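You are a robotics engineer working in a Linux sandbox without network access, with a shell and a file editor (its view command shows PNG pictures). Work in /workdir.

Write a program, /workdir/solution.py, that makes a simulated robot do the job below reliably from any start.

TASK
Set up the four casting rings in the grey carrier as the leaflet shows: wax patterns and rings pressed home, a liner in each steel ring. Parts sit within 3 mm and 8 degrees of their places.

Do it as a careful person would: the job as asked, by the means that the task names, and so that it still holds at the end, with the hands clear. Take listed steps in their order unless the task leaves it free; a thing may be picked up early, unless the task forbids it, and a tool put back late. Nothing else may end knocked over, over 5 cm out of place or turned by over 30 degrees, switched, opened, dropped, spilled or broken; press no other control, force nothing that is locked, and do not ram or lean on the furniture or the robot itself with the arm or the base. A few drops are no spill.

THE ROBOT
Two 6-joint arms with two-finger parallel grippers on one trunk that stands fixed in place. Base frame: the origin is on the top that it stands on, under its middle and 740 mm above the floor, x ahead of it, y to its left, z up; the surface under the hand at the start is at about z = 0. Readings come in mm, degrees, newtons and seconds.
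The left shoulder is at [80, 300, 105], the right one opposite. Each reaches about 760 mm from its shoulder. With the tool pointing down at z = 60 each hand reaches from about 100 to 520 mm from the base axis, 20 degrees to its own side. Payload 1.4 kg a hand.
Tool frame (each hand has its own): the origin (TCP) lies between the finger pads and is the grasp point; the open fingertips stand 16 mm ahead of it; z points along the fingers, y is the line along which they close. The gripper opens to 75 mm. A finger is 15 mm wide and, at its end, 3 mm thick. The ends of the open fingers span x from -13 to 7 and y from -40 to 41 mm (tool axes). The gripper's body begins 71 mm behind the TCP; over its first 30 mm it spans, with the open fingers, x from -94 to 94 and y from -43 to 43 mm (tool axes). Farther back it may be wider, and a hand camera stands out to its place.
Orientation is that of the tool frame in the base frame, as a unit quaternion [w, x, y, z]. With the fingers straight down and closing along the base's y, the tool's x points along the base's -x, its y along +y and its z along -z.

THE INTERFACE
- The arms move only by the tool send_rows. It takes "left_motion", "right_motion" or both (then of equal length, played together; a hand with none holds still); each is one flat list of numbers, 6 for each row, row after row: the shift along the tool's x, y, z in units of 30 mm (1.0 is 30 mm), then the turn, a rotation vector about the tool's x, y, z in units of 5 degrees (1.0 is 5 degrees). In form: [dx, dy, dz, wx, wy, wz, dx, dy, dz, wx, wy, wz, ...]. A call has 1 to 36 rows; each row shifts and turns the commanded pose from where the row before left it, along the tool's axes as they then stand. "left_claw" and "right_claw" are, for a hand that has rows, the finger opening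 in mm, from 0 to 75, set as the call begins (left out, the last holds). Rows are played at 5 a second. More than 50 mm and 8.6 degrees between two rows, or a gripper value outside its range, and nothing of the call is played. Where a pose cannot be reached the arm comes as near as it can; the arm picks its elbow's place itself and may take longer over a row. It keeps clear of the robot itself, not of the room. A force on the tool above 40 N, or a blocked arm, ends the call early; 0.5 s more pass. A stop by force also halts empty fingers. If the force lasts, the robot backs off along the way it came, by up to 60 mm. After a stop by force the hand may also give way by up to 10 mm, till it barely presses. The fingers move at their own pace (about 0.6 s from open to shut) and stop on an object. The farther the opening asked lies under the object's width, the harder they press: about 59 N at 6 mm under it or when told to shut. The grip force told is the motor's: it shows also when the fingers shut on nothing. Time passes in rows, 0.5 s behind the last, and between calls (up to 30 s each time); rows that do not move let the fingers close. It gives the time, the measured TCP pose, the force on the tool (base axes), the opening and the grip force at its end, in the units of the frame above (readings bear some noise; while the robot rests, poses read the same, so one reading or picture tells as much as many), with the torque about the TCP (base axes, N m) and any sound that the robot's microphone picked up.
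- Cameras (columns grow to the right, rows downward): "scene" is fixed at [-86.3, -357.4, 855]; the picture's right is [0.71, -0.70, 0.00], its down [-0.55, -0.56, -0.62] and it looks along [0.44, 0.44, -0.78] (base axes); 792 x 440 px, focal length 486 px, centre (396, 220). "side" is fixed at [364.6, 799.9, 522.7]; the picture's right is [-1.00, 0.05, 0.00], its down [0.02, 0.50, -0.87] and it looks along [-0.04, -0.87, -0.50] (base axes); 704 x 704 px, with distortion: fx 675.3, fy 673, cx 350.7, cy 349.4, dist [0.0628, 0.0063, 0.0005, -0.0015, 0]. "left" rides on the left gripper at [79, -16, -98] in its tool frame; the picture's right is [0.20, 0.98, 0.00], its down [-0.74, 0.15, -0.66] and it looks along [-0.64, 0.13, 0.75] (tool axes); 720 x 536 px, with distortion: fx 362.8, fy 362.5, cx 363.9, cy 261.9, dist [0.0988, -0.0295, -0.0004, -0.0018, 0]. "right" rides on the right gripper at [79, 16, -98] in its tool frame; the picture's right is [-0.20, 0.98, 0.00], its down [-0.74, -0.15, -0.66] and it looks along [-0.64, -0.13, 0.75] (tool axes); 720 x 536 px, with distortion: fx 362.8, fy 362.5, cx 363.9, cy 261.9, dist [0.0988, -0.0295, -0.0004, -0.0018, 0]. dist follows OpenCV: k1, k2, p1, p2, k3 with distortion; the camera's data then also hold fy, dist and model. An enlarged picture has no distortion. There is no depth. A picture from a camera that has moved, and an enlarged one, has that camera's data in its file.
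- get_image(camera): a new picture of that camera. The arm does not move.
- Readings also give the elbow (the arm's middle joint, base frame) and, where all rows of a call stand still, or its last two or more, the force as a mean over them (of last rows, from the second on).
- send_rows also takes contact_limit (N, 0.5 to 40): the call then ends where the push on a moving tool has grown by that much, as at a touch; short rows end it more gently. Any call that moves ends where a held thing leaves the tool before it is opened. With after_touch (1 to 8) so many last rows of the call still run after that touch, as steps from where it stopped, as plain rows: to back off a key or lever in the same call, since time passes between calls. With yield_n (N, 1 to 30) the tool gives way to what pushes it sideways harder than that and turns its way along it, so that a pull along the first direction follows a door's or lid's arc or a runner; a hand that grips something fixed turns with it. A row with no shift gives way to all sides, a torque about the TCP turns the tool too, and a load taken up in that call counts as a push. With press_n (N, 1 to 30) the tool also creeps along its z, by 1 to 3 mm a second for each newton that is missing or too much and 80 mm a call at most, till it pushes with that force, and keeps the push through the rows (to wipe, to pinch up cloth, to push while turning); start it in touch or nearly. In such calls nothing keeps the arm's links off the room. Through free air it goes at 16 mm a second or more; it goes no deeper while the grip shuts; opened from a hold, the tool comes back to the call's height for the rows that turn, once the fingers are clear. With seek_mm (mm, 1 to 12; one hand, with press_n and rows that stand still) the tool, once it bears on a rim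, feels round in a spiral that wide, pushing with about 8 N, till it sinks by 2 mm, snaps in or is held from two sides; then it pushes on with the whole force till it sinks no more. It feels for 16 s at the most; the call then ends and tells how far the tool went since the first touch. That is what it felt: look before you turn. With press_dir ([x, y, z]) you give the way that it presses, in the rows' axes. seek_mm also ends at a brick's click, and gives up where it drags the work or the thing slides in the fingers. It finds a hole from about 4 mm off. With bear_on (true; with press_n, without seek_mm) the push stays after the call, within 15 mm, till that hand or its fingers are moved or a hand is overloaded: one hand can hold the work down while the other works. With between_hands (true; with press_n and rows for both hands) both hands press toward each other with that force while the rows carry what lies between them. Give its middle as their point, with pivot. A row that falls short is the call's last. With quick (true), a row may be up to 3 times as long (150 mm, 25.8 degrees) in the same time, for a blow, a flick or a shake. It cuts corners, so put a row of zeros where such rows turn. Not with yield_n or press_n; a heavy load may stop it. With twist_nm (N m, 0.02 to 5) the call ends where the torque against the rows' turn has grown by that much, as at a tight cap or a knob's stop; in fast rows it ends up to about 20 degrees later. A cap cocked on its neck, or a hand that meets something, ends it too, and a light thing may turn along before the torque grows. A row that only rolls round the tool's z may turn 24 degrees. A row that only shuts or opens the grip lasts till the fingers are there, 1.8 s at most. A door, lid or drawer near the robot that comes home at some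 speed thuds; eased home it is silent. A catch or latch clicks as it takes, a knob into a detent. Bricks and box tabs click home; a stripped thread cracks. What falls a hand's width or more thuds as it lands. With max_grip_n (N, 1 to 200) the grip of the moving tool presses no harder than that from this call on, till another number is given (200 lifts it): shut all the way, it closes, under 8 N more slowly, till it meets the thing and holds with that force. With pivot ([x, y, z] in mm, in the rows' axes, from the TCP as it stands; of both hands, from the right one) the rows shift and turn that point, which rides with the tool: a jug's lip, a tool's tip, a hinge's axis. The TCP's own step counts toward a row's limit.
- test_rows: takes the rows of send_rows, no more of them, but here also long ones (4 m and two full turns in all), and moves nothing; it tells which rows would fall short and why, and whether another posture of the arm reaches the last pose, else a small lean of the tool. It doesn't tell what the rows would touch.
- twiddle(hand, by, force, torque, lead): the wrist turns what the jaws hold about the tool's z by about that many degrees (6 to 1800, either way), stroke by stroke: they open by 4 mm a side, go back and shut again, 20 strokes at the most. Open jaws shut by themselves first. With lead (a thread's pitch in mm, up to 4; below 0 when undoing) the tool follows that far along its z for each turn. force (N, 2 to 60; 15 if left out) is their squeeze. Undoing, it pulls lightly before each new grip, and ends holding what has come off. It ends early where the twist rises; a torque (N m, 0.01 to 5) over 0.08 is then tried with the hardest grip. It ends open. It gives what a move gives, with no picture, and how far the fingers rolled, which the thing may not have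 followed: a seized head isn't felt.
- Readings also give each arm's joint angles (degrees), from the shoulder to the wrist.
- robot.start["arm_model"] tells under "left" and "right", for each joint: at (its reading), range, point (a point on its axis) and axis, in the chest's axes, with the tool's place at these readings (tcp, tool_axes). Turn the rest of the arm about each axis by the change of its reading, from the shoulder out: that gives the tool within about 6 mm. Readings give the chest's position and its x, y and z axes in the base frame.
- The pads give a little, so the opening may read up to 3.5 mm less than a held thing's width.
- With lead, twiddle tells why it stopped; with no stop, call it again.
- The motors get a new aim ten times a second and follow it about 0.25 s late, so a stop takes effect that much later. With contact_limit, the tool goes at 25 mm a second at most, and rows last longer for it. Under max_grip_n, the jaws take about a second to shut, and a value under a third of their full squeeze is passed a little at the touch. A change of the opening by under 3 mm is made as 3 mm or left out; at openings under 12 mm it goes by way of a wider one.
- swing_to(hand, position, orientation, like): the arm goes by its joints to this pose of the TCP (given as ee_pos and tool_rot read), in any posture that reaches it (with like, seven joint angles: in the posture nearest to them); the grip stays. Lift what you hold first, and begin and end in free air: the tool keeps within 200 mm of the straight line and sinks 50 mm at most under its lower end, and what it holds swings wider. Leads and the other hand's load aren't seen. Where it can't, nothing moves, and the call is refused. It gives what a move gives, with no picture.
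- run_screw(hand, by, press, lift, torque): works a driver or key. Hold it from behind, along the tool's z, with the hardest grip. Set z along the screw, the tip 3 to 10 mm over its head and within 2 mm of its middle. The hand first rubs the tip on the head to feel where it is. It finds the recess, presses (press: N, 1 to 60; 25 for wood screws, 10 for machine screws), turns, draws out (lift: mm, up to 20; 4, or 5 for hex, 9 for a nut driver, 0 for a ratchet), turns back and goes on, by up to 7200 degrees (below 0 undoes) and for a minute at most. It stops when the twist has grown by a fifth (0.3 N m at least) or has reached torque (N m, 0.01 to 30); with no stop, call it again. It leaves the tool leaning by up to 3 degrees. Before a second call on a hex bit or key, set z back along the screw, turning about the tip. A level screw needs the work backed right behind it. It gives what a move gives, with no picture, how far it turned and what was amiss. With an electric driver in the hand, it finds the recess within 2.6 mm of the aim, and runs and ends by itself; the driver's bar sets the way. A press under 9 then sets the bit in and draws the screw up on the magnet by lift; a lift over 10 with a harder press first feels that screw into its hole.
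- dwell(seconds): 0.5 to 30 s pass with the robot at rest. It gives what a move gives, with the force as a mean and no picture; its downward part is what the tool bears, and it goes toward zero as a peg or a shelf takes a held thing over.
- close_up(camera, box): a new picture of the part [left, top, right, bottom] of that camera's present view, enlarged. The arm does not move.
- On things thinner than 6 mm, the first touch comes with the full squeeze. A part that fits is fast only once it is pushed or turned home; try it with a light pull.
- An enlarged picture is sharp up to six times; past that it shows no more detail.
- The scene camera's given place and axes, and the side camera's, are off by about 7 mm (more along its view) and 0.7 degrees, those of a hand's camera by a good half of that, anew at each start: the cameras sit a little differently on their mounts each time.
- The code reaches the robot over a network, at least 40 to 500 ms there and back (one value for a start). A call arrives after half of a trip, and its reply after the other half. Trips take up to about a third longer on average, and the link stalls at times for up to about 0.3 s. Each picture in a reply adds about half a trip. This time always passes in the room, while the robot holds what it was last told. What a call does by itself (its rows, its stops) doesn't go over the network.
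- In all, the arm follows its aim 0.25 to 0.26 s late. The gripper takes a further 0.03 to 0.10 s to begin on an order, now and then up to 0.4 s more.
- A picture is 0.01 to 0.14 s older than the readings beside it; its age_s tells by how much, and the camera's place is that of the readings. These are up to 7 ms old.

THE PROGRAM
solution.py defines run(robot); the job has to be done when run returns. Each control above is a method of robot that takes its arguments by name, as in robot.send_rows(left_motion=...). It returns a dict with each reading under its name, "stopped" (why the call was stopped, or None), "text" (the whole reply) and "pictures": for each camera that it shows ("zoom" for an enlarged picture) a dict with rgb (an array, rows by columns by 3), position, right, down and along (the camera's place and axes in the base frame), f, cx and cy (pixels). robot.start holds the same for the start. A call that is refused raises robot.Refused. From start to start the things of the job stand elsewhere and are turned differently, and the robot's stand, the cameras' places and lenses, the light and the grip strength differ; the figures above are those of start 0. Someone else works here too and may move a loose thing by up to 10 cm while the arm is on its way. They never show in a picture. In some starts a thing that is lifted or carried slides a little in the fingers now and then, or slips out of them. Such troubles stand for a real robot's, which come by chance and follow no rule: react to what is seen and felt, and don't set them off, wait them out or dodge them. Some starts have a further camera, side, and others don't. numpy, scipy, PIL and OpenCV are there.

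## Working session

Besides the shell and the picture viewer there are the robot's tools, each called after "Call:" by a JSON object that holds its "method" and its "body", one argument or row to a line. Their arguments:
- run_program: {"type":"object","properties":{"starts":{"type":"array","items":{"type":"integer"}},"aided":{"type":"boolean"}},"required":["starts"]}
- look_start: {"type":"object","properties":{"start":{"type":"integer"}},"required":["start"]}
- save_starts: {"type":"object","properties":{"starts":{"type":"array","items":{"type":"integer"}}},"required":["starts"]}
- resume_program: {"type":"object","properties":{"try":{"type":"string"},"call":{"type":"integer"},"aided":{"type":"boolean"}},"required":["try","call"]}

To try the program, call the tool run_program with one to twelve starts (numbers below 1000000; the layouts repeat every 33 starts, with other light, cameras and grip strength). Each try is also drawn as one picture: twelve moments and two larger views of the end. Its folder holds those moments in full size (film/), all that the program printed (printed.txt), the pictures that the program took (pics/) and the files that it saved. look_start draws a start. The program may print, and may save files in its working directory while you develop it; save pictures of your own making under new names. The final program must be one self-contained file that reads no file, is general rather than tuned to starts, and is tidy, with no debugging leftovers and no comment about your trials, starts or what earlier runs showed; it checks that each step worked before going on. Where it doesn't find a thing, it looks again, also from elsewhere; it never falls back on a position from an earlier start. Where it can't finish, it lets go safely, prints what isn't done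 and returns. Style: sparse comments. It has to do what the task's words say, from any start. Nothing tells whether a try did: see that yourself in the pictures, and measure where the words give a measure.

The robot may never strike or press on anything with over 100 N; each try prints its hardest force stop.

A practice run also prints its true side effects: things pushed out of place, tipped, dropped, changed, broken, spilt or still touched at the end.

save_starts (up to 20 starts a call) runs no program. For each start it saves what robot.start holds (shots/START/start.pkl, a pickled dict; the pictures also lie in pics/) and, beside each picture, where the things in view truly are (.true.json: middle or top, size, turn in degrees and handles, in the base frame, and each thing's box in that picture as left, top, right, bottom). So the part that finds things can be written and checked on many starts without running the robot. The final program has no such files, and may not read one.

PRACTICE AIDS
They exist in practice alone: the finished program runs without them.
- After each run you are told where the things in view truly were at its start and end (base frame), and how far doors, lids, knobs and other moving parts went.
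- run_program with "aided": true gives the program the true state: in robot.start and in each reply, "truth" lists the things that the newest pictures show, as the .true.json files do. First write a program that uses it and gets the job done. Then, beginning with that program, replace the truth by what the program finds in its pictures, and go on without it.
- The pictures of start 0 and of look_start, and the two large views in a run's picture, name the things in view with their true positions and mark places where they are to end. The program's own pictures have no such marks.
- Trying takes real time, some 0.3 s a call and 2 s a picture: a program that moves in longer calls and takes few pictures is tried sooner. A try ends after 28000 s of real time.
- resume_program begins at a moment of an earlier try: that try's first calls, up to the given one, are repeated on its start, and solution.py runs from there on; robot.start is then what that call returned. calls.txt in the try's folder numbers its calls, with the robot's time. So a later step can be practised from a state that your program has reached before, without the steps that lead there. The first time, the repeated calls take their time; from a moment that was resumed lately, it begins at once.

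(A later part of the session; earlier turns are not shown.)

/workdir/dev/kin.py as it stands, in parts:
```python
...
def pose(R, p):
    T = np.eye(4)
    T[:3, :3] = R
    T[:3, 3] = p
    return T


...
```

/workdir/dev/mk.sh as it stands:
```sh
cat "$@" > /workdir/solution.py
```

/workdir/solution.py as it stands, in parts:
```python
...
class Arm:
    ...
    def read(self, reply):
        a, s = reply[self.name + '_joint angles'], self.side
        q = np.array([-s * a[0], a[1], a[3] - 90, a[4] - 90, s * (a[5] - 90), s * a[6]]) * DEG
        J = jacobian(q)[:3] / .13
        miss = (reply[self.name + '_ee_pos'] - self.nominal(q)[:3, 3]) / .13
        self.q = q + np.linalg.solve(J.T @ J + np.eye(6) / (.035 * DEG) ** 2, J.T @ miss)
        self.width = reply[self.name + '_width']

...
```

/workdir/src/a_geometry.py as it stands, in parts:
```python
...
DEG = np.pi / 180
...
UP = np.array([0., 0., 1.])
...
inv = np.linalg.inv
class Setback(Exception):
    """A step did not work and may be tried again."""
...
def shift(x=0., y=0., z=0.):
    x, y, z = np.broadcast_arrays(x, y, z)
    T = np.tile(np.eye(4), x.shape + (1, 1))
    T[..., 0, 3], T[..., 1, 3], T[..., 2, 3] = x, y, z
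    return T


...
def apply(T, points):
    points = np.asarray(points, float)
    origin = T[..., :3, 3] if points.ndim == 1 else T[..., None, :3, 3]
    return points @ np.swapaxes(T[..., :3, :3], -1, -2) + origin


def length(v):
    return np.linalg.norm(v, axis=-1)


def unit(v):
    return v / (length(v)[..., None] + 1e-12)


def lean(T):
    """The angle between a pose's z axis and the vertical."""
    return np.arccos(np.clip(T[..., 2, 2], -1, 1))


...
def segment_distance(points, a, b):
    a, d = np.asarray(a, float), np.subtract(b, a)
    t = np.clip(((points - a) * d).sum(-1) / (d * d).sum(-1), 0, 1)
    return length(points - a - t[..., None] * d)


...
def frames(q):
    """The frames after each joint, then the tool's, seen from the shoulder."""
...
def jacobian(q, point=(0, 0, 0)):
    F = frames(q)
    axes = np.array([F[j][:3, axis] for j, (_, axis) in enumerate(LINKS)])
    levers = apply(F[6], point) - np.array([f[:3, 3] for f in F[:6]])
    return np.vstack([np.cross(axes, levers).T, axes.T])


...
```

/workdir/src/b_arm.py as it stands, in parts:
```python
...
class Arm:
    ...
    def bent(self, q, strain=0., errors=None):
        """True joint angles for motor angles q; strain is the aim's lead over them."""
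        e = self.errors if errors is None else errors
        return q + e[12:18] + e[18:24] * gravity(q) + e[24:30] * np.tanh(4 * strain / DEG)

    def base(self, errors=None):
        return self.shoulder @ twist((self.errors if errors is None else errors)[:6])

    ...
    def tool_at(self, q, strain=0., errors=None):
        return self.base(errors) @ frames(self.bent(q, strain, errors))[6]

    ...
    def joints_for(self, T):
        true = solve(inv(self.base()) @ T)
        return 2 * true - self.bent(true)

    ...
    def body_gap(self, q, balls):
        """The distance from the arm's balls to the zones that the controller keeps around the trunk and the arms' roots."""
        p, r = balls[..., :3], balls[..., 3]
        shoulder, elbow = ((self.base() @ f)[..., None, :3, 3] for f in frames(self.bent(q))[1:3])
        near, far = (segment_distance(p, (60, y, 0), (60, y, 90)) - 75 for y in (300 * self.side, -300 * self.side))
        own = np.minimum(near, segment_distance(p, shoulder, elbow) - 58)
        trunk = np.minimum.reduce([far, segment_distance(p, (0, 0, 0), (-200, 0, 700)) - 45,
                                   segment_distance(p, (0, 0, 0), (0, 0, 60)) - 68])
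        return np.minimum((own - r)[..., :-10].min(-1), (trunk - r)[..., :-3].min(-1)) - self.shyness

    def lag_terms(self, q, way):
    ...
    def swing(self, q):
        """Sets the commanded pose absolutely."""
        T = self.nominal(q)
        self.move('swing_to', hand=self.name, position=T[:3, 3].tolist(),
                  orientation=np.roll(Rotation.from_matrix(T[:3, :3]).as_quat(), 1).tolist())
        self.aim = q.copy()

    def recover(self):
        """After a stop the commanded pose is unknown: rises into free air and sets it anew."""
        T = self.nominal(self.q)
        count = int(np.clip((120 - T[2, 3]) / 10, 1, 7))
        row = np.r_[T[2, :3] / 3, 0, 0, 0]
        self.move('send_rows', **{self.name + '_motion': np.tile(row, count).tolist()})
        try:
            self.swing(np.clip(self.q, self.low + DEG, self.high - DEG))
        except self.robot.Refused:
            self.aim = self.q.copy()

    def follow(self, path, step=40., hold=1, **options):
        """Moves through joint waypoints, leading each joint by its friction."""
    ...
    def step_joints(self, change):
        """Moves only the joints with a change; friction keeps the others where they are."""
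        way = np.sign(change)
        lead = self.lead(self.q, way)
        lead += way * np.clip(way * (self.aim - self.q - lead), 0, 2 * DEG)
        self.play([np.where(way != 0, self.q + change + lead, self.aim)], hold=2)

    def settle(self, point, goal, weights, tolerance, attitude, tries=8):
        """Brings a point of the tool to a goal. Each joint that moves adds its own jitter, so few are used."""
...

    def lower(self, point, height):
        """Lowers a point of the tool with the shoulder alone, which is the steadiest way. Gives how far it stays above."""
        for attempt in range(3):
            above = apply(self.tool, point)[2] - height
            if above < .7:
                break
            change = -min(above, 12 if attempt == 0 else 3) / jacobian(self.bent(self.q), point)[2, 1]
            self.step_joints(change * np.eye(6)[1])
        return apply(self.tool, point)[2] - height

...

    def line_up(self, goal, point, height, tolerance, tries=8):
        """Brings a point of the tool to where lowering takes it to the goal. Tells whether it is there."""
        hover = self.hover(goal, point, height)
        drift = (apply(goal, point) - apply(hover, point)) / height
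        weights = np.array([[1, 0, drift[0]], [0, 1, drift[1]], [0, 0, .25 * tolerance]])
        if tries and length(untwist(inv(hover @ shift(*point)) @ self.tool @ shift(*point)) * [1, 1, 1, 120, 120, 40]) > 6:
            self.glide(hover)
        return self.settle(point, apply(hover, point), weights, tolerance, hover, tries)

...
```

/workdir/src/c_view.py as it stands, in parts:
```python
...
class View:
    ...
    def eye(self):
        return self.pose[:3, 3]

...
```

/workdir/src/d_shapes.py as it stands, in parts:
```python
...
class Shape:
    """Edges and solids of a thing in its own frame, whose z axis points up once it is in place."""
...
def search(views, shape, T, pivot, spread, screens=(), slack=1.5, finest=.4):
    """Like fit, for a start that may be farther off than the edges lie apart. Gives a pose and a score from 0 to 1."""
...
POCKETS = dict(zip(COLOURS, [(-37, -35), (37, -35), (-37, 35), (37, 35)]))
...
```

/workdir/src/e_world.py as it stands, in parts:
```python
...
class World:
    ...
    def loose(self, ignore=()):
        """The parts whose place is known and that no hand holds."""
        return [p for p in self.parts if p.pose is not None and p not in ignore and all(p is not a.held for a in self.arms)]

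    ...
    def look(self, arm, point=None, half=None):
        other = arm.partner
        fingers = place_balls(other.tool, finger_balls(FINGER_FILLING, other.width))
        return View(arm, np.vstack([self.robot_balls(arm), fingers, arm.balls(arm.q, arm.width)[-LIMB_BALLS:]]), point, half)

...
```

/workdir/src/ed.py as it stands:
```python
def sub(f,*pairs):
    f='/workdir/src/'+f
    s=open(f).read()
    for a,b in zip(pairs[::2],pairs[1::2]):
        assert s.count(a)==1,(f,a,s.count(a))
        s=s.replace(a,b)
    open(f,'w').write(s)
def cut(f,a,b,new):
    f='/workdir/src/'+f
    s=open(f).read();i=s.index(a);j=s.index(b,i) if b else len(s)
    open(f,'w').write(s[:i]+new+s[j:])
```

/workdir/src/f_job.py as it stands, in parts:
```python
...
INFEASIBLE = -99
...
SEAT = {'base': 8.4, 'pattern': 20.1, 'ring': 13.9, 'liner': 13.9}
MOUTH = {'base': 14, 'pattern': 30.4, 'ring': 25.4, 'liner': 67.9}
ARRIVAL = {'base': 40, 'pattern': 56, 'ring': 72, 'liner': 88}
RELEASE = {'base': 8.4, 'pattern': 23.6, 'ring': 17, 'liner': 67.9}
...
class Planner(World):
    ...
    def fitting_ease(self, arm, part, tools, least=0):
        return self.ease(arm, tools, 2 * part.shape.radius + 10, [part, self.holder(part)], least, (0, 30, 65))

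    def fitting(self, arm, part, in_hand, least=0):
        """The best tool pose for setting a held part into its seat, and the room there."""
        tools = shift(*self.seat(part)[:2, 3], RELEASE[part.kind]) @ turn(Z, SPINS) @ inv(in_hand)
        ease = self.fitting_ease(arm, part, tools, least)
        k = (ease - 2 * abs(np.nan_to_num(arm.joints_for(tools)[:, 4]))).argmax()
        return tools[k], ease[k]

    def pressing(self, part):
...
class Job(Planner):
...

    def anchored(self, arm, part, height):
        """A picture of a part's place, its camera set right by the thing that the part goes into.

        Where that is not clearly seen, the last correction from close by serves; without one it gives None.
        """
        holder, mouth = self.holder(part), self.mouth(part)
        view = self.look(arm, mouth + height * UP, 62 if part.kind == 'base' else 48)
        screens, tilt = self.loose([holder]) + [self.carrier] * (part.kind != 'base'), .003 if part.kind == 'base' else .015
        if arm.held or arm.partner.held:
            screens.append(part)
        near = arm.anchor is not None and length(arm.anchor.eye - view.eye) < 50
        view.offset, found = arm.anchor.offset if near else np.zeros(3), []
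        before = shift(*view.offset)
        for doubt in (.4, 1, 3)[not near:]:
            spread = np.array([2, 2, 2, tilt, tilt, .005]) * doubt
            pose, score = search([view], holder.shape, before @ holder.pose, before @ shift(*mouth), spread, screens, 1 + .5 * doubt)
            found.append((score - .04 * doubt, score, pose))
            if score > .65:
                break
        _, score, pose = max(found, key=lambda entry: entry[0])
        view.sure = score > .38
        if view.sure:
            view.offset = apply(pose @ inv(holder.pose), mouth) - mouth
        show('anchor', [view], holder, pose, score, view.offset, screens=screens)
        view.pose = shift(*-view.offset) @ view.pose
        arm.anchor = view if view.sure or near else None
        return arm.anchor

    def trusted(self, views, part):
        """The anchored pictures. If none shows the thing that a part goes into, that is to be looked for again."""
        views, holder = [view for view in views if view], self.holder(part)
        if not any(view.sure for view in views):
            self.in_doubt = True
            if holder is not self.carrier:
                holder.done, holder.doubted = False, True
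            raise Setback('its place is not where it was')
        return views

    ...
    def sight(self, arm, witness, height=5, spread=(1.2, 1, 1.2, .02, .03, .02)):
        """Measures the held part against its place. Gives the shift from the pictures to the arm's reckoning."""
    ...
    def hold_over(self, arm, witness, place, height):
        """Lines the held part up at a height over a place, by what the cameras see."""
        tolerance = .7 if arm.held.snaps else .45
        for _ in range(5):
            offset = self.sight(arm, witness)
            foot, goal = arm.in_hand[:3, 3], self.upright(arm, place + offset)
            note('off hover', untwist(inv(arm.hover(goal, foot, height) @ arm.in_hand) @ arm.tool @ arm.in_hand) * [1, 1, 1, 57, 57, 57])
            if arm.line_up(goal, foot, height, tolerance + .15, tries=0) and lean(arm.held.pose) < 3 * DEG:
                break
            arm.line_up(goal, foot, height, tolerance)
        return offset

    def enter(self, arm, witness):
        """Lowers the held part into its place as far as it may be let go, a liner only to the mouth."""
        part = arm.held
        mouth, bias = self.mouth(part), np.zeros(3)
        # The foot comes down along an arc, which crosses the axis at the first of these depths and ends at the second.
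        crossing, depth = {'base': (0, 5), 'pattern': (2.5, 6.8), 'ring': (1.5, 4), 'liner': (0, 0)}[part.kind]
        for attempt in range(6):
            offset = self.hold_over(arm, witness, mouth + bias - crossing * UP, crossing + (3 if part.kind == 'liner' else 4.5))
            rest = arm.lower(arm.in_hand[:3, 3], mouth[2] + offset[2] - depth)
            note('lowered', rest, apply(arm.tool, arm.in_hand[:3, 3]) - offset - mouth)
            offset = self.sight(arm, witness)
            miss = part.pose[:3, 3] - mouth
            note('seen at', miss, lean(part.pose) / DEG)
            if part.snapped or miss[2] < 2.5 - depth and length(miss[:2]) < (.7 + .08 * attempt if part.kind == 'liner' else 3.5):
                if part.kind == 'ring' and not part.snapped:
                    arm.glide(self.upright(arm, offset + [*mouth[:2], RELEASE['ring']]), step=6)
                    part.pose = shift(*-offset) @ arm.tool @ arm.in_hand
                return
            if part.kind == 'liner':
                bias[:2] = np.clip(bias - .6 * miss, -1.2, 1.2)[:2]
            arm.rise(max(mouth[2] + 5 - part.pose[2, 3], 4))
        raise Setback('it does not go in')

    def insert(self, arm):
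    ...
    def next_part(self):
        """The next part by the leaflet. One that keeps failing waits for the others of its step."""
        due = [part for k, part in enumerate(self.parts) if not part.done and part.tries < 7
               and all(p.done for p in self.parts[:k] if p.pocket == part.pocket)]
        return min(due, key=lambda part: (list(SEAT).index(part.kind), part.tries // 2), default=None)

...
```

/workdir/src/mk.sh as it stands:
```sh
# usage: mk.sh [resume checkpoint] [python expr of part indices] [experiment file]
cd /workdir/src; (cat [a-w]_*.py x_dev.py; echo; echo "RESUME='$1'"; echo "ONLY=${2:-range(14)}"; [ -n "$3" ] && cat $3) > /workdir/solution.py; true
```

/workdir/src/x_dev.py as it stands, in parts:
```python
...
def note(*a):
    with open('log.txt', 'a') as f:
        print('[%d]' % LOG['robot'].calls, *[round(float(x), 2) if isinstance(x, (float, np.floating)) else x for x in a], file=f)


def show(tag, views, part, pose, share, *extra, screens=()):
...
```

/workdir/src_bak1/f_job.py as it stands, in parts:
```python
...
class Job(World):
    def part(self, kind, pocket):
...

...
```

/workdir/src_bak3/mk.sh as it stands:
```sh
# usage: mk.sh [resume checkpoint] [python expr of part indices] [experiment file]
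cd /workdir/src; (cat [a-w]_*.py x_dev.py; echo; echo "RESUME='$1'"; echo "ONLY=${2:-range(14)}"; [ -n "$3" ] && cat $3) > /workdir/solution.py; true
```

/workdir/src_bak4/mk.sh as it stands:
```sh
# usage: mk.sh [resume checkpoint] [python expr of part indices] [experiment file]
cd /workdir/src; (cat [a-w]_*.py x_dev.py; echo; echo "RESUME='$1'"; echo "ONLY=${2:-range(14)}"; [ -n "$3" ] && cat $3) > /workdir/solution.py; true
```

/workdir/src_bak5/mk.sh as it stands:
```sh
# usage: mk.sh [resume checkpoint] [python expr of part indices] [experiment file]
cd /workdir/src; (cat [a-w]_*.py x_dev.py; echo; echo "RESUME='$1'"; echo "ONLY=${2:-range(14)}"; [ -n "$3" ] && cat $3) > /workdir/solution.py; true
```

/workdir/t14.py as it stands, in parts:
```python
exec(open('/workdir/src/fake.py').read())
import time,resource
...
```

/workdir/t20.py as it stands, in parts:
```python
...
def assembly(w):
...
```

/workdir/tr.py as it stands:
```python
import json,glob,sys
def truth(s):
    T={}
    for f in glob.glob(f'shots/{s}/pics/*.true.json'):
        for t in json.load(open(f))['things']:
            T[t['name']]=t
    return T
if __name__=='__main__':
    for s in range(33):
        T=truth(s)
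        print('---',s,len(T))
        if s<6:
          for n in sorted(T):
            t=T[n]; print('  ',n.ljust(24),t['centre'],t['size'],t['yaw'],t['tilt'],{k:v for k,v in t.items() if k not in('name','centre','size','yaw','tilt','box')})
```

View /workdir/m1.png

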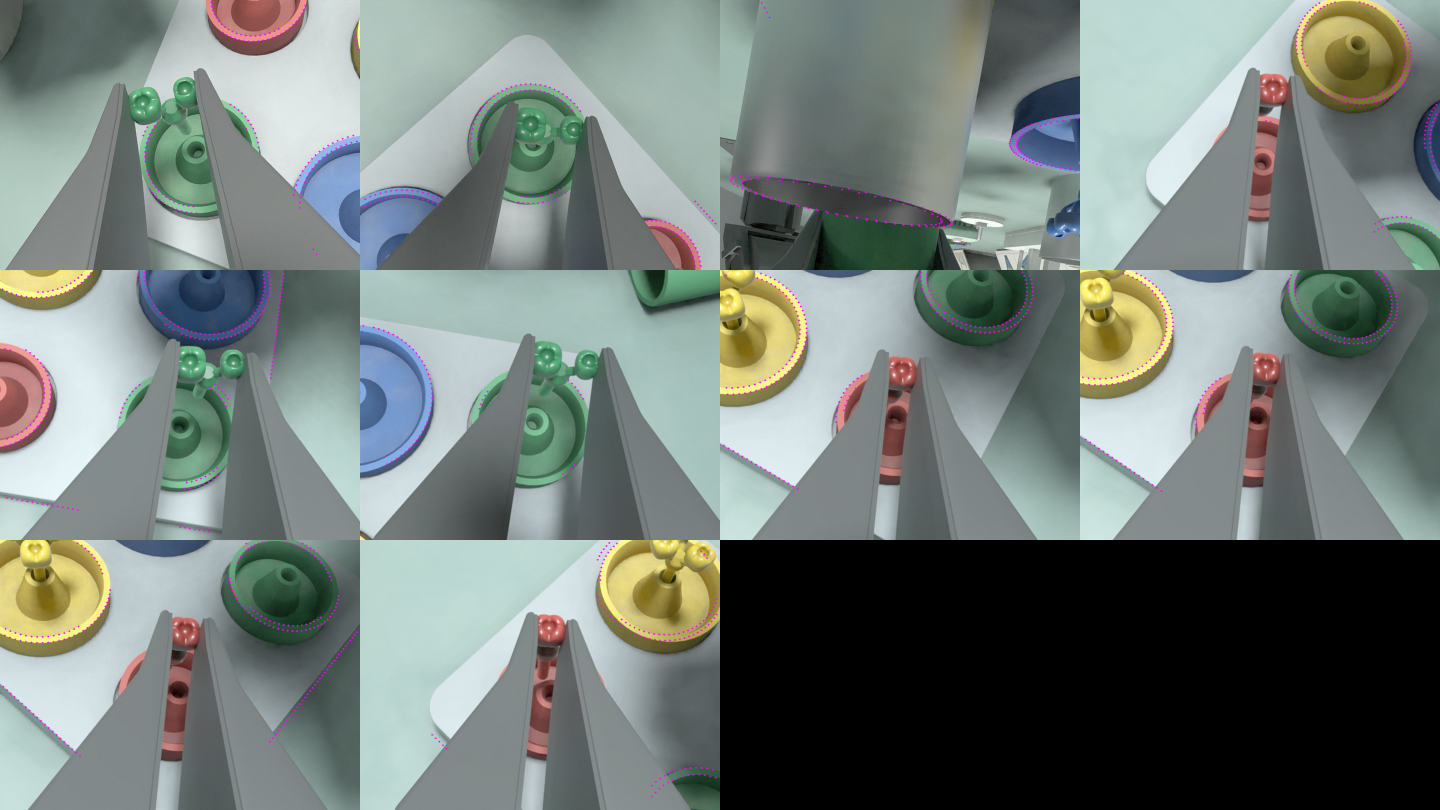

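```bash
cd /workdir; cat src/ed.py; cat > e1.py <<'E'
import sys; sys.path.insert(0,'/workdir/src')
from ed import *
sub('b_arm.py',
'''        shoulder, elbow = ((self.base() @ f)[..., None, :3, 3] for f in frames(self.bent(q))[1:3])
        near, far = (segment_distance(p, (60, y, 0), (60, y, 90)) - 75 for y in (300 * self.side, -300 * self.side))
''','''        F = frames(self.bent(q))
        shoulder, elbow = ((self.base() @ f)[..., None, :3, 3] for f in F[1:3])
        near, far = (segment_distance(p, (60, y, 0), (60, y, 90)) - 88 for y in (300 * self.side, -300 * self.side))
''',
'''        return np.minimum((own - r)[..., :-10].min(-1), (trunk - r)[..., :-3].min(-1)) - self.shyness
''','''        wrist_ahead = (inv(F[0]) @ F[4])[..., 0, 3] - 40
        return np.minimum.reduce([(own - r)[..., :-10].min(-1), (trunk - r)[..., :-3].min(-1), wrist_ahead]) - self.shyness
''',
'''        """After a stop the commanded pose is unknown: rises into free air and sets it anew."""''',
'''        """After a stop the commanded poses of both arms are unknown: rises into free air and sets them anew."""''',
'''        try:
            self.swing(np.clip(self.q, self.low + DEG, self.high - DEG))
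        except self.robot.Refused:
            self.aim = self.q.copy()
''','''        for arm, q in ((self, self.q), (self.partner, self.partner.aim)):
            try:
                arm.swing(np.clip(q, arm.low + DEG, arm.high - DEG))
            except self.robot.Refused:
                arm.aim = arm.q.copy()
''')
cut('b_arm.py','    def lower(self, point, height):','    def line_up(','''    def descent(self, q, point):
        """The joint change that lowers a point of the tool by 1 mm. The shoulder alone is steadiest, if its lever is long."""
        J = jacobian(self.bent(q), point)
        straight = np.r_[0, np.linalg.lstsq(J[:, 1:4], -np.eye(6)[2], rcond=None)[0], 0, 0]
        share = np.clip((190 + J[2, 1]) / 40, 0, 1)
        return share * straight + (1 - share) * np.eye(6)[1] / max(-J[2, 1], 150)

    def lower(self, point, height):
        """Lowers a point of the tool to a height. Gives how far it stays above."""
        for attempt in range(3):
            above = apply(self.tool, point)[2] - height
            if above < .7 or attempt and above > 4.5:
                break
            self.step_joints(min(above, 12 if attempt == 0 else 3) * self.descent(self.q, point))
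        return apply(self.tool, point)[2] - height

    def hover(self, goal, point, height):
        """The pose from which lowering a point by this height leads to a goal."""
        q = self.joints_for(goal)
        if np.isnan(q).any():
            raise Setback('out of reach')
        return self.tool_at(q - height * self.descent(q, point))

''')
sub('f_job.py',
'''        ease = self.fitting_ease(arm, part, tools, least)
        k = (ease - 2 * abs(np.nan_to_num(arm.joints_for(tools)[:, 4]))).argmax()
        return tools[k], ease[k]
''','''        ease, q = self.fitting_ease(arm, part, tools, least), np.nan_to_num(arm.joints_for(tools))
        lever = apply(inv(frames(q)[0]), tools[0, :3, 3] - arm.shoulder[:3, 3] + tools[0, :3, :3] @ in_hand[:3, 3])[:, 0]
        ease = np.where(ease > INFEASIBLE, ease - np.maximum(220 - lever, 0) / 12, ease)
        k = (ease - 2 * abs(q[:, 4])).argmax()
        return tools[k], ease[k]
''')
cut('f_job.py','    def anchored(self, arm, part, height):','    def trusted(','''    def assembly(self):
        """The carrier with the rims of the parts that are home in it."""
        rims = [(*POCKETS[p.pocket], SEAT[p.kind] + z, r) for p in self.parts if p.done and p.kind in ('base', 'ring')
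                for _, _, z, r in p.shape.circles if z == p.shape.walls[0][3]]
        return Shape(circles=self.carrier.shape.circles[4:] + rims, lines=self.carrier.shape.lines)

    def anchored(self, arm, part, height):
        """A picture of a part's place, its camera set right by the thing that the part goes into.

        Where the hand hides that, its surroundings or the last correction from close by serve; failing both it gives None.
        """
        def register(view, shape, pose, before, doubts, screens, tilt):
            found = []
            for doubt in doubts:
                spread = np.array([2, 2, 2, tilt, tilt, .005]) * doubt
                seen, score = search([view], shape, shift(*before) @ pose, shift(*before + mouth), spread, screens, 1 + .5 * doubt)
                found.append((score - .04 * doubt, score, apply(seen @ inv(pose), mouth) - mouth))
                if score > .65:
                    break
            return max(found, key=lambda entry: entry[0])[1:]

        holder, mouth = self.holder(part), self.mouth(part)
        view = self.look(arm, mouth + height * UP, 62 if part.kind == 'base' else 48)
        screens, tilt = self.loose([holder]) + [self.carrier] * (part.kind != 'base'), .003 if part.kind == 'base' else .015
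        if arm.held or arm.partner.held:
            screens.append(part)
        known = arm.anchor is not None and length(arm.anchor.eye - view.eye) < 50
        before = arm.anchor.offset if known else np.zeros(3)
        score, offset = register(view, holder.shape, holder.pose, before, (.4, 1, 3)[not known:], screens, tilt)
        if score < .55 and part.kind != 'base':
            around, rough = register(self.look(arm, mouth, 100), self.assembly(), self.carrier.pose, before, (1, 3),
                                     screens + [holder], .004)
            note('around', around, rough, 'own', score, offset)
            if around > .5:
                known, before = True, rough
                score, offset = register(view, holder.shape, holder.pose, before, (.4,), screens, tilt)
        view.sure = score > .38
        view.offset = offset if view.sure else before
        show('anchor', [view], holder, shift(*view.offset) @ holder.pose, score, view.offset, screens=screens)
        view.pose = shift(*-view.offset) @ view.pose
        arm.anchor = view if view.sure or known else None
        return arm.anchor

''')
sub('f_job.py',
'''            note('off hover',''','''            if self.fitting_ease(arm, arm.held, shift(*-offset) @ goal[None], -4)[0] == INFEASIBLE:
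                raise Setback('it has turned in the fingers')
            note('off hover',''',
'''        """Lowers the held part into its place as far as it may be let go, a liner only to the mouth."""''',
'''        """Lowers the held part into its place as far as it may be let go."""''',
"'liner': (0, 0)}","'liner': (.5, 4.5)}",
'''            if part.snapped or miss[2] < 2.5 - depth and length(miss[:2]) < (.7 + .08 * attempt if part.kind == 'liner' else 3.5):
                if part.kind == 'ring' and not part.snapped:
''','''            if part.kind in ('base', 'liner') and lean(part.pose) > 3 * DEG:
                self.ease_off_rim(arm)
                offset = self.sight(arm, witness)
                miss = part.pose[:3, 3] - mouth
                note('seen at', miss, 'after easing', lean(part.pose) / DEG)
            if part.snapped or miss[2] < 2.5 - depth and length(miss[:2]) < (1.6 if part.kind == 'liner' else 3.5):
                if part.kind == 'ring' and not part.snapped:
''',
'''    def enter(self, arm, witness):''','''    def ease_off_rim(self, arm):
        """Moves a held part that has caught on a rim toward its low side, which is already inside."""
        foot = arm.in_hand[:3, 3]
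        goal = apply(arm.tool, foot) + 2 * unit(arm.held.pose[:3, 2] * [1, 1, 0])
        arm.settle(foot, goal, np.diag([1, 1, .6]), .8, arm.tool, 2)

    def enter(self, arm, witness):''',
"'liner': 67.9}\n# How far","'liner': 63.4}\n# How far",
"not part.done and part.tries < 7","not part.done and part.tries < 9")
E
python3 e1.py; cat t14.py
```

```text
def sub(f,*pairs):
    f='/workdir/src/'+f
    s=open(f).read()
    for a,b in zip(pairs[::2],pairs[1::2]):
        assert s.count(a)==1,(f,a,s.count(a))
        s=s.replace(a,b)
    open(f,'w').write(s)
def cut(f,a,b,new):
    f='/workdir/src/'+f
    s=open(f).read();i=s.index(a);j=s.index(b,i) if b else len(s)
    open(f,'w').write(s[:i]+new+s[j:])
exec(open('/workdir/src/fake.py').read())
import time,resource
from tr import truth
cv2.setNumThreads(1)
for s in sys.argv[1:]:
    w=pickle.load(open('/workdir/dev/w%s.pkl'%s,'rb'));w.parts=parts_list()
    T=truth(int(s));off=w.carrier.pose[:3,3]-T['ring carrier']['centre'];off[2]=0
    t=time.process_time();w.take_stock(w.parts);print('t',time.process_time()-t)
    for p in w.parts:
        for a in w.arms:a.subject=p
        print(p.name, None if p.pose is None else [int(length(apply(P,p.middle)-off-T[p.name]['centre'])) for P in [p.pose]+p.guesses],end=' ')
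        t=time.process_time();pl=w.plan(p,False,0) or w.plan(p,False,4);print('   %.1fs'%(time.process_time()-t), '' if pl else 'NO PLAN')
        p.pose,p.placed=w.seat(p),True
print(resource.getrusage(0).ru_maxrss//1024)
```

```bash
cd /workdir; cat > e1.py <<'E'
import sys; sys.path.insert(0,'/workdir/src')
from ed import *
sub('f_job.py',
'''        lever = apply(inv(frames(q)[0]), tools[0, :3, 3] - arm.shoulder[:3, 3] + tools[0, :3, :3] @ in_hand[:3, 3])[:, 0]
''','''        lever = apply(inv(arm.shoulder @ frames(q)[0]), self.mouth(part))[:, 0]
''')
E
python3 e1.py; cd dev; timeout 550 python3 ../t14.py 10 2>&1 | cut -c1-170
```

```text
Traceback (most recent call last):
  File "/workdir/dev/../t14.py", line 7, in <module>
    T=truth(int(s));off=w.carrier.pose[:3,3]-T['ring carrier']['centre'];off[2]=0
                                             ~^^^^^^^^^^^^^^^^
KeyError: 'ring carrier'
```

```bash
cd /workdir; cat dev/tr.py; timeout 550 python3 t14.py 10 2>&1 | cut -c1-170
```

```text
found [('red sprue base', array([366.52, 299.12,  11.08]), 1), ('green sprue base', array([534.38, 485.88,  10.96]), 0), ('yellow sprue base', array([322.21, 486.55,  10.
t 89.771077164
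red sprue base [9, 655] plan red sprue base worth 18.8 left tilt 0 roll -0 False Grip(height=15.5, girth=np.float64(43.0), opening=np.float64(61.0)) 0
   0.3s 
green sprue base [21] plan green sprue base worth 14.0 left tilt 30 roll 0 False Grip(height=15.5, girth=np.float64(49.0), opening=np.float64(67.0)) 0
   0.3s 
yellow sprue base [19] plan yellow sprue base worth 19.8 left tilt 1 roll 0 False Grip(height=15.5, girth=np.float64(54.0), opening=np.float64(72.0)) 0
   0.2s 
blue sprue base [11] plan blue sprue base worth 11.7 left tilt 15 roll 0 False Grip(height=15.5, girth=np.float64(59.0), opening=75) 0
   0.3s 
red wax pattern [8, 460] plan red wax pattern worth 15.0 left tilt 30 roll 0 True Grip(height=32, girth=10.0, opening=28.0) 0
   1.1s 
green wax pattern [23, 111, 69, 125] plan green wax pattern worth 14.3 left tilt 15 roll 0 True Grip(height=32, girth=19.548000000000002, opening=37.548) 0
   2.3s 
yellow wax pattern [15, 95, 94, 442] plan yellow wax pattern worth 20.0 left tilt 15 roll 0 False Grip(height=32, girth=21.858, opening=39.858000000000004) 0
   0.9s 
blue wax pattern [9, 208, 586] plan blue wax pattern worth 15.0 left tilt 30 roll 0 True Grip(height=32, girth=24.322000000000003, opening=42.322) 0
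   1.3s 
small steel ring [10] plan small steel ring worth 12.1 right tilt 38 roll 0 True Grip(height=36, girth=np.float64(34.0), opening=np.float64(52.0)) 0
   6.3s 
green silicone ring [8] plan green silicone ring worth 14.7 left tilt 15 roll 0 True Grip(height=36, girth=np.float64(40.0), opening=np.float64(58.0)) 0
   1.9s 
yellow silicone ring [10] plan yellow silicone ring worth 17.0 left tilt 14 roll 0 False Grip(height=36, girth=np.float64(45.0), opening=np.float64(63.0)) 0
   0.3s 
large steel ring [11] plan large steel ring worth 14.4 left tilt 15 roll 0 False Grip(height=36, girth=np.float64(50.0), opening=np.float64(68.0)) 0
   0.3s 
small ring liner [7, 396] plan small ring liner worth 12.8 left tilt 30 roll -0 False Grip(height=42, girth=np.float64(29.4), opening=np.float64(47.4)) 0
   13.0s 
large ring liner [15] plan large ring liner worth 14.0 left tilt 29 roll 0 False Grip(height=42, girth=np.float64(45.4), opening=np.float64(63.4)) 0
   20.4s 
412cat: dev/tr.py: No such file or directory
```

```bash
cd /workdir; sh src/mk.sh ""; python3 -c "import ast;ast.parse(open('solution.py').read())"; rm -rf src_bak6; cp -r src src_bak6; df -h /workdir | tail -1; rm -rf runs/02[0-9]*
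```

```text
/dev/vda        252G   15G   67G  18% /
```

Call:
{"method": "run_program", "body": {
  "starts": [109,101,88,106,108,124]
}}

```text
start 109: the program ran to its end; ended at 4129 s after 2131 calls; force stops 0; side effects: none; picture: runs/035_start109/film.png
truly, at the start (base frame, mm): ring carrier middle [270.0, 192.0, 7.0], turned -94.0 degrees; red sprue base middle [347.0, 316.0, 11.0], turned -62.0 degrees; small ring liner middle [264.0, 53.0, 25.0], turned 68.0 degrees; green sprue base middle [505.0, 510.0, 11.0], turned 23.0 degrees; yellow sprue base middle [292.0, 498.0, 11.0], turned -2.0 degrees; blue sprue base middle [164.0, 360.0, 11.0], turned 4.0 degrees; large ring liner middle [406.0, -51.0, 25.0], turned 123.0 degrees; red wax pattern middle [387.0, 130.0, 4.0], turned -119.0 degrees; small steel ring middle [462.0, 171.0, 17.0], turned -21.0 degrees; green wax pattern middle [435.0, 538.0, 4.0], turned -32.0 degrees; green silicone ring middle [154.0, 66.0, 20.0], turned 109.0 degrees; yellow wax pattern middle [228.0, 408.0, 6.0], turned -177.0 degrees; yellow silicone ring middle [257.0, -33.0, 27.0], turned -131.0 degrees; blue wax pattern middle [376.0, 253.0, 7.0], turned 30.0 degrees; large steel ring middle [47.0, 119.0, 27.0], turned 52.0 degrees; incisal pin middle [439.0, -237.0, 49.0], turned -90.0 degrees
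truly, at the end (base frame, mm): ring carrier middle [223.0, 184.0, 7.0], turned -83.0 degrees; red sprue base middle [182.0, 216.0, 19.0], turned 52.0 degrees; small ring liner middle [321.0, -13.0, 25.0], turned 175.0 degrees; green sprue base middle [191.0, 142.0, 19.0], turned -168.0 degrees; yellow sprue base middle [251.0, 225.0, 19.0], turned 122.0 degrees; blue sprue base middle [393.0, 291.0, 29.0], turned -159.0 degrees; large ring liner middle [406.0, -51.0, 25.0], turned 123.0 degrees; red wax pattern middle [183.0, 215.0, 38.0], turned -35.0 degrees; small steel ring middle [462.0, 171.0, 17.0], turned -21.0 degrees; green wax pattern middle [192.0, 142.0, 38.0], turned -18.0 degrees; green silicone ring middle [154.0, 66.0, 20.0], turned 109.0 degrees; yellow wax pattern middle [224.0, 408.0, 6.0], turned -180.0 degrees; yellow silicone ring middle [257.0, -33.0, 27.0], turned -131.0 degrees; blue wax pattern middle [376.0, 253.0, 7.0], turned 30.0 degrees; large steel ring middle [47.0, 119.0, 27.0], turned 52.0 degrees; wax stand middle [424.0, 385.0, 9.0], turned -90.0 degrees
tion.py", line 2131, in work
    checkpoint(self, part)
    ~~~~~~~~~~^^^^^^^^^^^^
  File "solution.py", line 2216, in checkpoint
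    raise RuntimeError('too many calls')
RuntimeError: too many calls

start 101: the program ran to its end; ended at 2311 s after 1221 calls; force stops 0; side effects: none; picture: runs/035_start101/film.png
truly, at the start (base frame, mm): ring carrier middle [306.0, 318.0, 7.0], turned -88.0 degrees; red sprue base middle [335.0, 567.0, 11.0], turned 34.0 degrees; small ring liner middle [449.0, 101.0, 25.0], turned 119.0 degrees; green sprue base middle [362.0, 145.0, 11.0], turned -135.0 degrees; yellow sprue base middle [133.0, 489.0, 11.0], turned -138.0 degrees; blue sprue base middle [34.0, 498.0, 11.0], turned 20.0 degrees; large ring liner middle [444.0, 25.0, 25.0], turned -19.0 degrees; red wax pattern middle [517.0, 526.0, 4.0], turned -94.0 degrees; small steel ring middle [267.0, 115.0, 17.0], turned -171.0 degrees; green wax pattern middle [185.0, 420.0, 4.0], turned -71.0 degrees; green silicone ring middle [474.0, 205.0, 20.0], turned -21.0 degrees; yellow wax pattern middle [344.0, 507.0, 6.0], turned 148.0 degrees; yellow silicone ring middle [363.0, 39.0, 27.0], turned -5.0 degrees; blue wax pattern middle [321.0, 500.0, 7.0], turned -54.0 degrees; large steel ring middle [181.0, 124.0, 27.0], turned 170.0 degrees; articulator frame middle [307.0, -275.0, 11.0], turned -90.0 degrees
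truly, at the end (base frame, mm): ring carrier middle [306.0, 318.0, 7.0], turned -88.0 degrees; red sprue base middle [268.0, 354.0, 19.0], turned 50.0 degrees; small ring liner middle [269.0, 355.0, 39.0], turned -157.0 degrees; green sprue base middle [271.0, 281.0, 19.0], turned 138.0 degrees; yellow sprue base middle [339.0, 356.0, 19.0], turned -141.0 degrees; blue sprue base middle [341.0, 283.0, 19.0], turned -25.0 degrees; large ring liner middle [340.0, 283.0, 39.0], turned 28.0 degrees; red wax pattern middle [268.0, 354.0, 38.0], turned -122.0 degrees; small steel ring middle [268.0, 354.0, 41.0], turned 129.0 degrees; green wax pattern middle [271.0, 281.0, 38.0], turned 117.0 degrees; green silicone ring middle [271.0, 281.0, 41.0], turned -159.0 degrees; yellow wax pattern middle [338.0, 355.0, 38.0], turned -128.0 degrees; yellow silicone ring middle [339.0, 356.0, 41.0], turned 179.0 degrees; blue wax pattern middle [341.0, 283.0, 38.0], turned 89.0 degrees; large steel ring middle [341.0, 283.0, 41.0], turned 134.0 degrees; purple bite record middle [250.0, -510.0, 4.0], turned -90.0 degrees

start 88: the program ran to its end; ended at 2053 s after 1308 calls; force stops 0; side effects: none; picture: runs/035_start88/film.png
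truly, at the start (base frame, mm): ring carrier middle [289.0, 340.0, 7.0], turned -97.0 degrees; red sprue base middle [105.0, 481.0, 11.0], turned 25.0 degrees; small ring liner middle [211.0, 49.0, 25.0], turned 38.0 degrees; green sprue base middle [229.0, 575.0, 11.0], turned 158.0 degrees; yellow sprue base middle [359.0, 469.0, 11.0], turned 174.0 degrees; blue sprue base middle [257.0, 495.0, 11.0], turned -177.0 degrees; large ring liner middle [98.0, 101.0, 25.0], turned -16.0 degrees; red wax pattern middle [409.0, 365.0, 4.0], turned 135.0 degrees; small steel ring middle [367.0, 70.0, 17.0], turned -90.0 degrees; green wax pattern middle [413.0, 565.0, 4.0], turned 128.0 degrees; green silicone ring middle [315.0, 198.0, 20.0], turned -33.0 degrees; yellow wax pattern middle [322.0, 578.0, 6.0], turned 3.0 degrees; yellow silicone ring middle [529.0, 75.0, 27.0], turned -67.0 degrees; blue wax pattern middle [334.0, 582.0, 7.0], turned 126.0 degrees; large steel ring middle [410.0, 206.0, 27.0], turned -16.0 degrees; articulator frame middle [307.0, -275.0, 11.0], turned -90.0 degrees
truly, at the end (base frame, mm): ring carrier middle [289.0, 340.0, 7.0], turned -97.0 degrees; red sprue base middle [259.0, 381.0, 19.0], turned 155.0 degrees; small ring liner middle [259.0, 381.0, 39.0], turned 164.0 degrees; green sprue base middle [249.0, 308.0, 19.0], turned 65.0 degrees; yellow sprue base middle [328.0, 372.0, 19.0], turned 140.0 degrees; blue sprue base middle [318.0, 300.0, 19.0], turned 28.0 degrees; large ring liner middle [318.0, 300.0, 39.0], turned -30.0 degrees; red wax pattern middle [259.0, 381.0, 38.0], turned 154.0 degrees; small steel ring middle [259.0, 381.0, 41.0], turned 162.0 degrees; green wax pattern middle [248.0, 308.0, 38.0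], turned 142.0 degrees; green silicone ring middle [249.0, 308.0, 41.0], turned -133.0 degrees; yellow wax pattern middle [328.0, 371.0, 38.0], turned -71.0 degrees; yellow silicone ring middle [328.0, 372.0, 41.0], turned -70.0 degrees; blue wax pattern middle [318.0, 300.0, 38.0], turned 53.0 degrees; large steel ring middle [318.0, 300.0, 41.0], turned -162.0 degrees; purple bite record middle [250.0, -510.0, 4.0], turned -90.0 degrees

start 106: the program ran to its end; ended at 1825 s after 1157 calls; force stops 0; side effects: none; picture: runs/035_start106/film.png
truly, at the start (base frame, mm): ring carrier middle [299.0, 10.0, 7.0], turned -90.0 degrees; red sprue base middle [137.0, 17.0, 11.0], turned -54.0 degrees; small ring liner middle [398.0, -268.0, 25.0], turned -129.0 degrees; green sprue base middle [336.0, 146.0, 11.0], turned -33.0 degrees; yellow sprue base middle [212.0, 247.0, 11.0], turned 63.0 degrees; blue sprue base middle [229.0, -146.0, 11.0], turned 178.0 degrees; large ring liner middle [455.0, -115.0, 25.0], turned 174.0 degrees; red wax pattern middle [199.0, -58.0, 4.0], turned 114.0 degrees; small steel ring middle [367.0, -202.0, 17.0], turned -46.0 degrees; green wax pattern middle [394.0, -26.0, 4.0], turned 128.0 degrees; green silicone ring middle [216.0, -258.0, 20.0], turned -131.0 degrees; yellow wax pattern middle [450.0, 68.0, 6.0], turned 110.0 degrees; yellow silicone ring middle [322.0, -118.0, 27.0], turned 82.0 degrees; blue wax pattern middle [372.0, 314.0, 7.0], turned -83.0 degrees; large steel ring middle [138.0, -67.0, 27.0], turned -115.0 degrees; green post middle [442.0, -338.0, 53.0], turned -90.0 degrees
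truly, at the end (base frame, mm): ring carrier middle [299.0, 10.0, 7.0], turned -90.0 degrees; red sprue base middle [264.0, 47.0, 19.0], turned -76.0 degrees; small ring liner middle [263.0, 47.0, 39.0], turned -104.0 degrees; green sprue base middle [263.0, -27.0, 19.0], turned -153.0 degrees; yellow sprue base middle [333.0, 47.0, 19.0], turned 38.0 degrees; blue sprue base middle [333.0, -27.0, 19.0], turned -1.0 degrees; large ring liner middle [332.0, -27.0, 39.0], turned -123.0 degrees; red wax pattern middle [264.0, 47.0, 38.0], turned 121.0 degrees; small steel ring middle [264.0, 47.0, 41.0], turned 54.0 degrees; green wax pattern middle [263.0, -27.0, 38.0], turned 40.0 degrees; green silicone ring middle [263.0, -27.0, 41.0], turned -156.0 degrees; yellow wax pattern middle [332.0, 48.0, 38.0], turned -170.0 degrees; yellow silicone ring middle [333.0, 47.0, 41.0], turned 137.0 degrees; blue wax pattern middle [333.0, -27.0, 38.0], turned -37.0 degrees; large steel ring middle [333.0, -27.0, 41.0], turned -90.0 degrees; black mounting plate middle [249.0, -450.0, 6.0], turned -90.0 degrees

start 108: the program ran to its end; ended at 2500 s after 1267 calls; force stops 0; side effects: none; picture: runs/035_start108/film.png
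truly, at the start (base frame, mm): ring carrier middle [217.0, 33.0, 7.0], turned 152.0 degrees; red sprue base middle [499.0, 376.0, 11.0], turned 78.0 degrees; small ring liner middle [437.0, 83.0, 25.0], turned -72.0 degrees; green sprue base middle [339.0, 379.0, 11.0], turned -111.0 degrees; yellow sprue base middle [243.0, 306.0, 11.0], turned 101.0 degrees; blue sprue base middle [188.0, 207.0, 11.0], turned 3.0 degrees; large ring liner middle [144.0, -178.0, 25.0], turned -109.0 degrees; red wax pattern middle [408.0, 35.0, 4.0], turned -33.0 degrees; small steel ring middle [279.0, -141.0, 17.0], turned 130.0 degrees; green wax pattern middle [446.0, 173.0, 4.0], turned 20.0 degrees; green silicone ring middle [390.0, -56.0, 20.0], turned -27.0 degrees; yellow wax pattern middle [353.0, 292.0, 6.0], turned 158.0 degrees; yellow silicone ring middle [530.0, -170.0, 27.0], turned 37.0 degrees; blue wax pattern middle [282.0, 281.0, 7.0], turned 97.0 degrees; large steel ring middle [320.0, 190.0, 27.0], turned 80.0 degrees; red post middle [442.0, -290.0, 53.0], turned -90.0 degrees
truly, at the end (base frame, mm): ring carrier middle [217.0, 33.0, 7.0], turned 152.0 degrees; red sprue base middle [266.0, 48.0, 19.0], turned -27.0 degrees; small ring liner middle [266.0, 47.0, 39.0], turned -31.0 degrees; green sprue base middle [201.0, 82.0, 19.0], turned 100.0 degrees; yellow sprue base middle [234.0, -14.0, 19.0], turned -22.0 degrees; blue sprue base middle [168.0, 20.0, 19.0], turned -83.0 degrees; large ring liner middle [168.0, 21.0, 39.0], turned -25.0 degrees; red wax pattern middle [266.0, 48.0, 38.0], turned -45.0 degrees; small steel ring middle [266.0, 48.0, 41.0], turned -116.0 degrees; green wax pattern middle [201.0, 83.0, 38.0], turned 63.0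 degrees; green silicone ring middle [201.0, 82.0, 41.0], turned 115.0 degrees; yellow wax pattern middle [232.0, -15.0, 38.0], turned -132.0 degrees; yellow silicone ring middle [234.0, -14.0, 41.0], turned 53.0 degrees; blue wax pattern middle [168.0, 20.0, 38.0], turned -38.0 degrees; large steel ring middle [168.0, 20.0, 41.0], turned -172.0 degrees; black mounting plate middle [249.0, -350.0, 6.0], turned -90.0 degrees

start 124: the program ran to its end; ended at 3751 s after 1911 calls; force stops 1, the hardest at 40 N; side effects: cr tree blue is still touched; picture: runs/035_start124/film.png
truly, at the start (base frame, mm): ring carrier middle [256.0, 449.0, 7.0], turned -109.0 degrees; red sprue base middle [385.0, 720.0, 11.0], turned -126.0 degrees; small ring liner middle [169.0, 295.0, 25.0], turned 26.0 degrees; green sprue base middle [151.0, 596.0, 11.0], turned -96.0 degrees; yellow sprue base middle [320.0, 604.0, 11.0], turned -136.0 degrees; blue sprue base middle [285.0, 702.0, 11.0], turned 172.0 degrees; large ring liner middle [477.0, 139.0, 25.0], turned -51.0 degrees; red wax pattern middle [214.0, 607.0, 4.0], turned -126.0 degrees; small steel ring middle [301.0, 215.0, 17.0], turned 106.0 degrees; green wax pattern middle [424.0, 653.0, 4.0], turned 43.0 degrees; green silicone ring middle [304.0, 298.0, 20.0], turned -167.0 degrees; yellow wax pattern middle [138.0, 670.0, 6.0], turned -70.0 degrees; yellow silicone ring middle [442.0, 277.0, 27.0], turned -45.0 degrees; blue wax pattern middle [438.0, 564.0, 18.0], turned -166.0 degrees; large steel ring middle [190.0, 180.0, 27.0], turned -134.0 degrees; upper arm middle [376.0, -390.0, 8.0], turned -90.0 degrees
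truly, at the end (base frame, mm): ring carrier middle [256.0, 449.0, 7.0], turned -109.0 degrees; red sprue base middle [234.0, 495.0, 19.0], turned 34.0 degrees; small ring liner middle [234.0, 495.0, 39.0], turned 61.0 degrees; green sprue base middle [210.0, 425.0, 19.0], turned -27.0 degrees; yellow sprue base middle [299.0, 473.0, 19.0], turned -120.0 degrees; blue sprue base middle [275.0, 403.0, 19.0], turned 154.0 degrees; large ring liner middle [477.0, 139.0, 25.0], turned -51.0 degrees; red wax pattern middle [234.0, 495.0, 38.0], turned -104.0 degrees; small steel ring middle [234.0, 495.0, 41.0], turned 161.0 degrees; green wax pattern middle [209.0, 425.0, 38.0], turned -163.0 degrees; green silicone ring middle [210.0, 425.0, 41.0], turned 180.0 degrees; yellow wax pattern middle [301.0, 471.0, 38.0], turned -15.0 degrees; yellow silicone ring middle [299.0, 473.0, 41.0], turned -170.0 degrees; blue wax pattern middle [189.0, -462.0, 226.0], turned -165.0 degrees; large steel ring middle [190.0, 180.0, 27.0], turned -134.0 degrees; purple bite record middle [250.0, -410.0, 4.0], turned -90.0 degrees
Not done: the blue wax pattern (it was not found).
Not done: the large steel ring (an earlier step is not done).
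Not done: the large ring liner (an earlier step is not done).
```

```bash
cd /workdir; for s in 109 124 101 88 106 108; do echo "=== $s"; grep -E 'SETBACK|END|!!.*stopped|refused|free hands|cannot insp|short' runs/035_start$s/log.txt | cut -c1-230; done
```

```text
=== 109
[131] refused right hand would fall short: row 10, 11, 12 (row 10: the arm would meet the other arm; short by 5.0 mm and 4.0 degrees; no clear posture reaches the last pose from here; it does with the tool turned b [ 84.1  35.6 -2
[132] refused right hand would fall short: row 10, 11, 12 (row 10: the arm would meet the other arm; short by 5.0 mm and 4.0 degrees; no clear posture reaches the last pose from here; it does with the tool turned b [ 84.1  35.6 -2
[133] refused right hand would fall short: row 16 (row 16: the arm would meet the other arm; short by 13.0 mm and 2.0 degrees; no clear posture reaches the last pose from here; it does with the tool turned by [5.0, [ 84.1  35.6 -2
[252] !! send_rows stopped in row 3 (left hand): the held thing left the tool; the commanded pose is now the measured one ['heard: thud']
[252] short ["left joints allow a turn about the tool's z of: [180.0, -70.0]", 'heard: thud', 'stopped in row 3 (left hand): the held thing left the tool; the commanded pose is now the measured one'] [-49.2 -25.7  33.1 -28.6  27.7
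[255] SETBACK green sprue base stopped in row 3 (left hand): the held thing left the tool; the commanded pose is now the measured one
[263] SETBACK green sprue base it does not stand in its place
[577] SETBACK blue sprue base its place is not where it was
[649] SETBACK blue sprue base it does not stand in its place
[852] SETBACK blue sprue base it does not stand in its place
[955] !! send_rows stopped in row 6 (left hand): the held thing left the tool; the commanded pose is now the measured one []
[955] short ["left joints allow a turn about the tool's z of: [150.0, -100.0]", 'stopped in row 6 (left hand): the held thing left the tool; the commanded pose is now the measured one'] [-16.2  -1.6  25.6 -21.2   1.4  17.9] [-16.1
[958] SETBACK blue sprue base stopped in row 6 (left hand): the held thing left the tool; the commanded pose is now the measured one
[1060] SETBACK blue sprue base the fingers met something
[1161] SETBACK blue sprue base the fingers met something
[1263] SETBACK blue sprue base it does not stand in its place
[1448] SETBACK red wax pattern its place is not where it was
[1529] SETBACK red sprue base it does not stand in its place
[1747] SETBACK red wax pattern it did not go home
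[1856] SETBACK green wax pattern it did not go home
[1916] SETBACK yellow wax pattern its place is not where it was
[1995] SETBACK yellow sprue base it does not stand in its place
=== 124
[478] SETBACK red wax pattern it did not go home
[516] SETBACK green wax pattern the grip missed it
[593] SETBACK green wax pattern it has turned in the fingers
[703] SETBACK blue wax pattern the fingers met something
[947] SETBACK blue wax pattern it cannot be taken the right way
[1161] !! send_rows stopped in row 1 (right hand): the force on the tool passed its limit at 40 N (the readings are from after the stop); the commanded pose is now the measured one []
[1161] short ["right joints allow a turn about the tool's z of: [90.0, -140.0]", 'stops so far: 1, the hardest at 40 N', 'stopped in row 1 (right hand): the force on the tool passed its limit at 40 N (the readings are from after t
[1164] SETBACK blue wax pattern stopped in row 1 (right hand): the force on the tool passed its limit at 40 N (the readings are from after the stop); the commanded pose is now the measured one
[1281] SETBACK blue wax pattern it was not found
[1398] SETBACK blue wax pattern it was not found
[1507] SETBACK blue wax pattern it was not found
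[1857] SETBACK small ring liner it does not stand in its place
[1911] END t=4304
=== 101
[611] SETBACK yellow wax pattern the grip missed it
[634] SETBACK yellow wax pattern the grip missed it
[1152] SETBACK large ring liner it has moved
[1221] END t=2330
=== 88
[238] refused left hand would fall short: row 1, 2, 3, 4 (row 1: the arm would meet the robot's body; short by 13.0 mm and 2.0 degrees; no clear posture reaches the last pose from here) [ 72.   -7.9  38.3 -12.1  -3.4  26.1] [ 71.2
[238] SETBACK red sprue base the arm cannot go there
[252] refused left hand would fall short: row 1, 2, 3, 4, 5 (row 1: the arm would meet the robot's body; short by 10.0 mm and 2.0 degrees; no clear posture reaches the last pose from here) [ 72.6  -8.3  38.6 -12.2  -2.   27.3] [ 7
[252] SETBACK red sprue base the arm cannot go there
[526] refused left hand would fall short: row 4 (row 4: the arm would meet the robot's body; short by 9.0 mm and 0.0 degrees; no clear posture reaches the last pose from here; it does with the tool turned by [-4.0, [-57.6 -35.3  5
[526] SETBACK green wax pattern the arm cannot go there
[1308] END t=2164
=== 106
[888] SETBACK yellow silicone ring the fingers met something
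[981] SETBACK large steel ring it has moved
[1157] END t=2019
=== 108
[925] SETBACK yellow silicone ring the fingers met something
[939] SETBACK yellow silicone ring it has moved
[1183] SETBACK large ring liner the fingers met something
[1267] END t=2463
```

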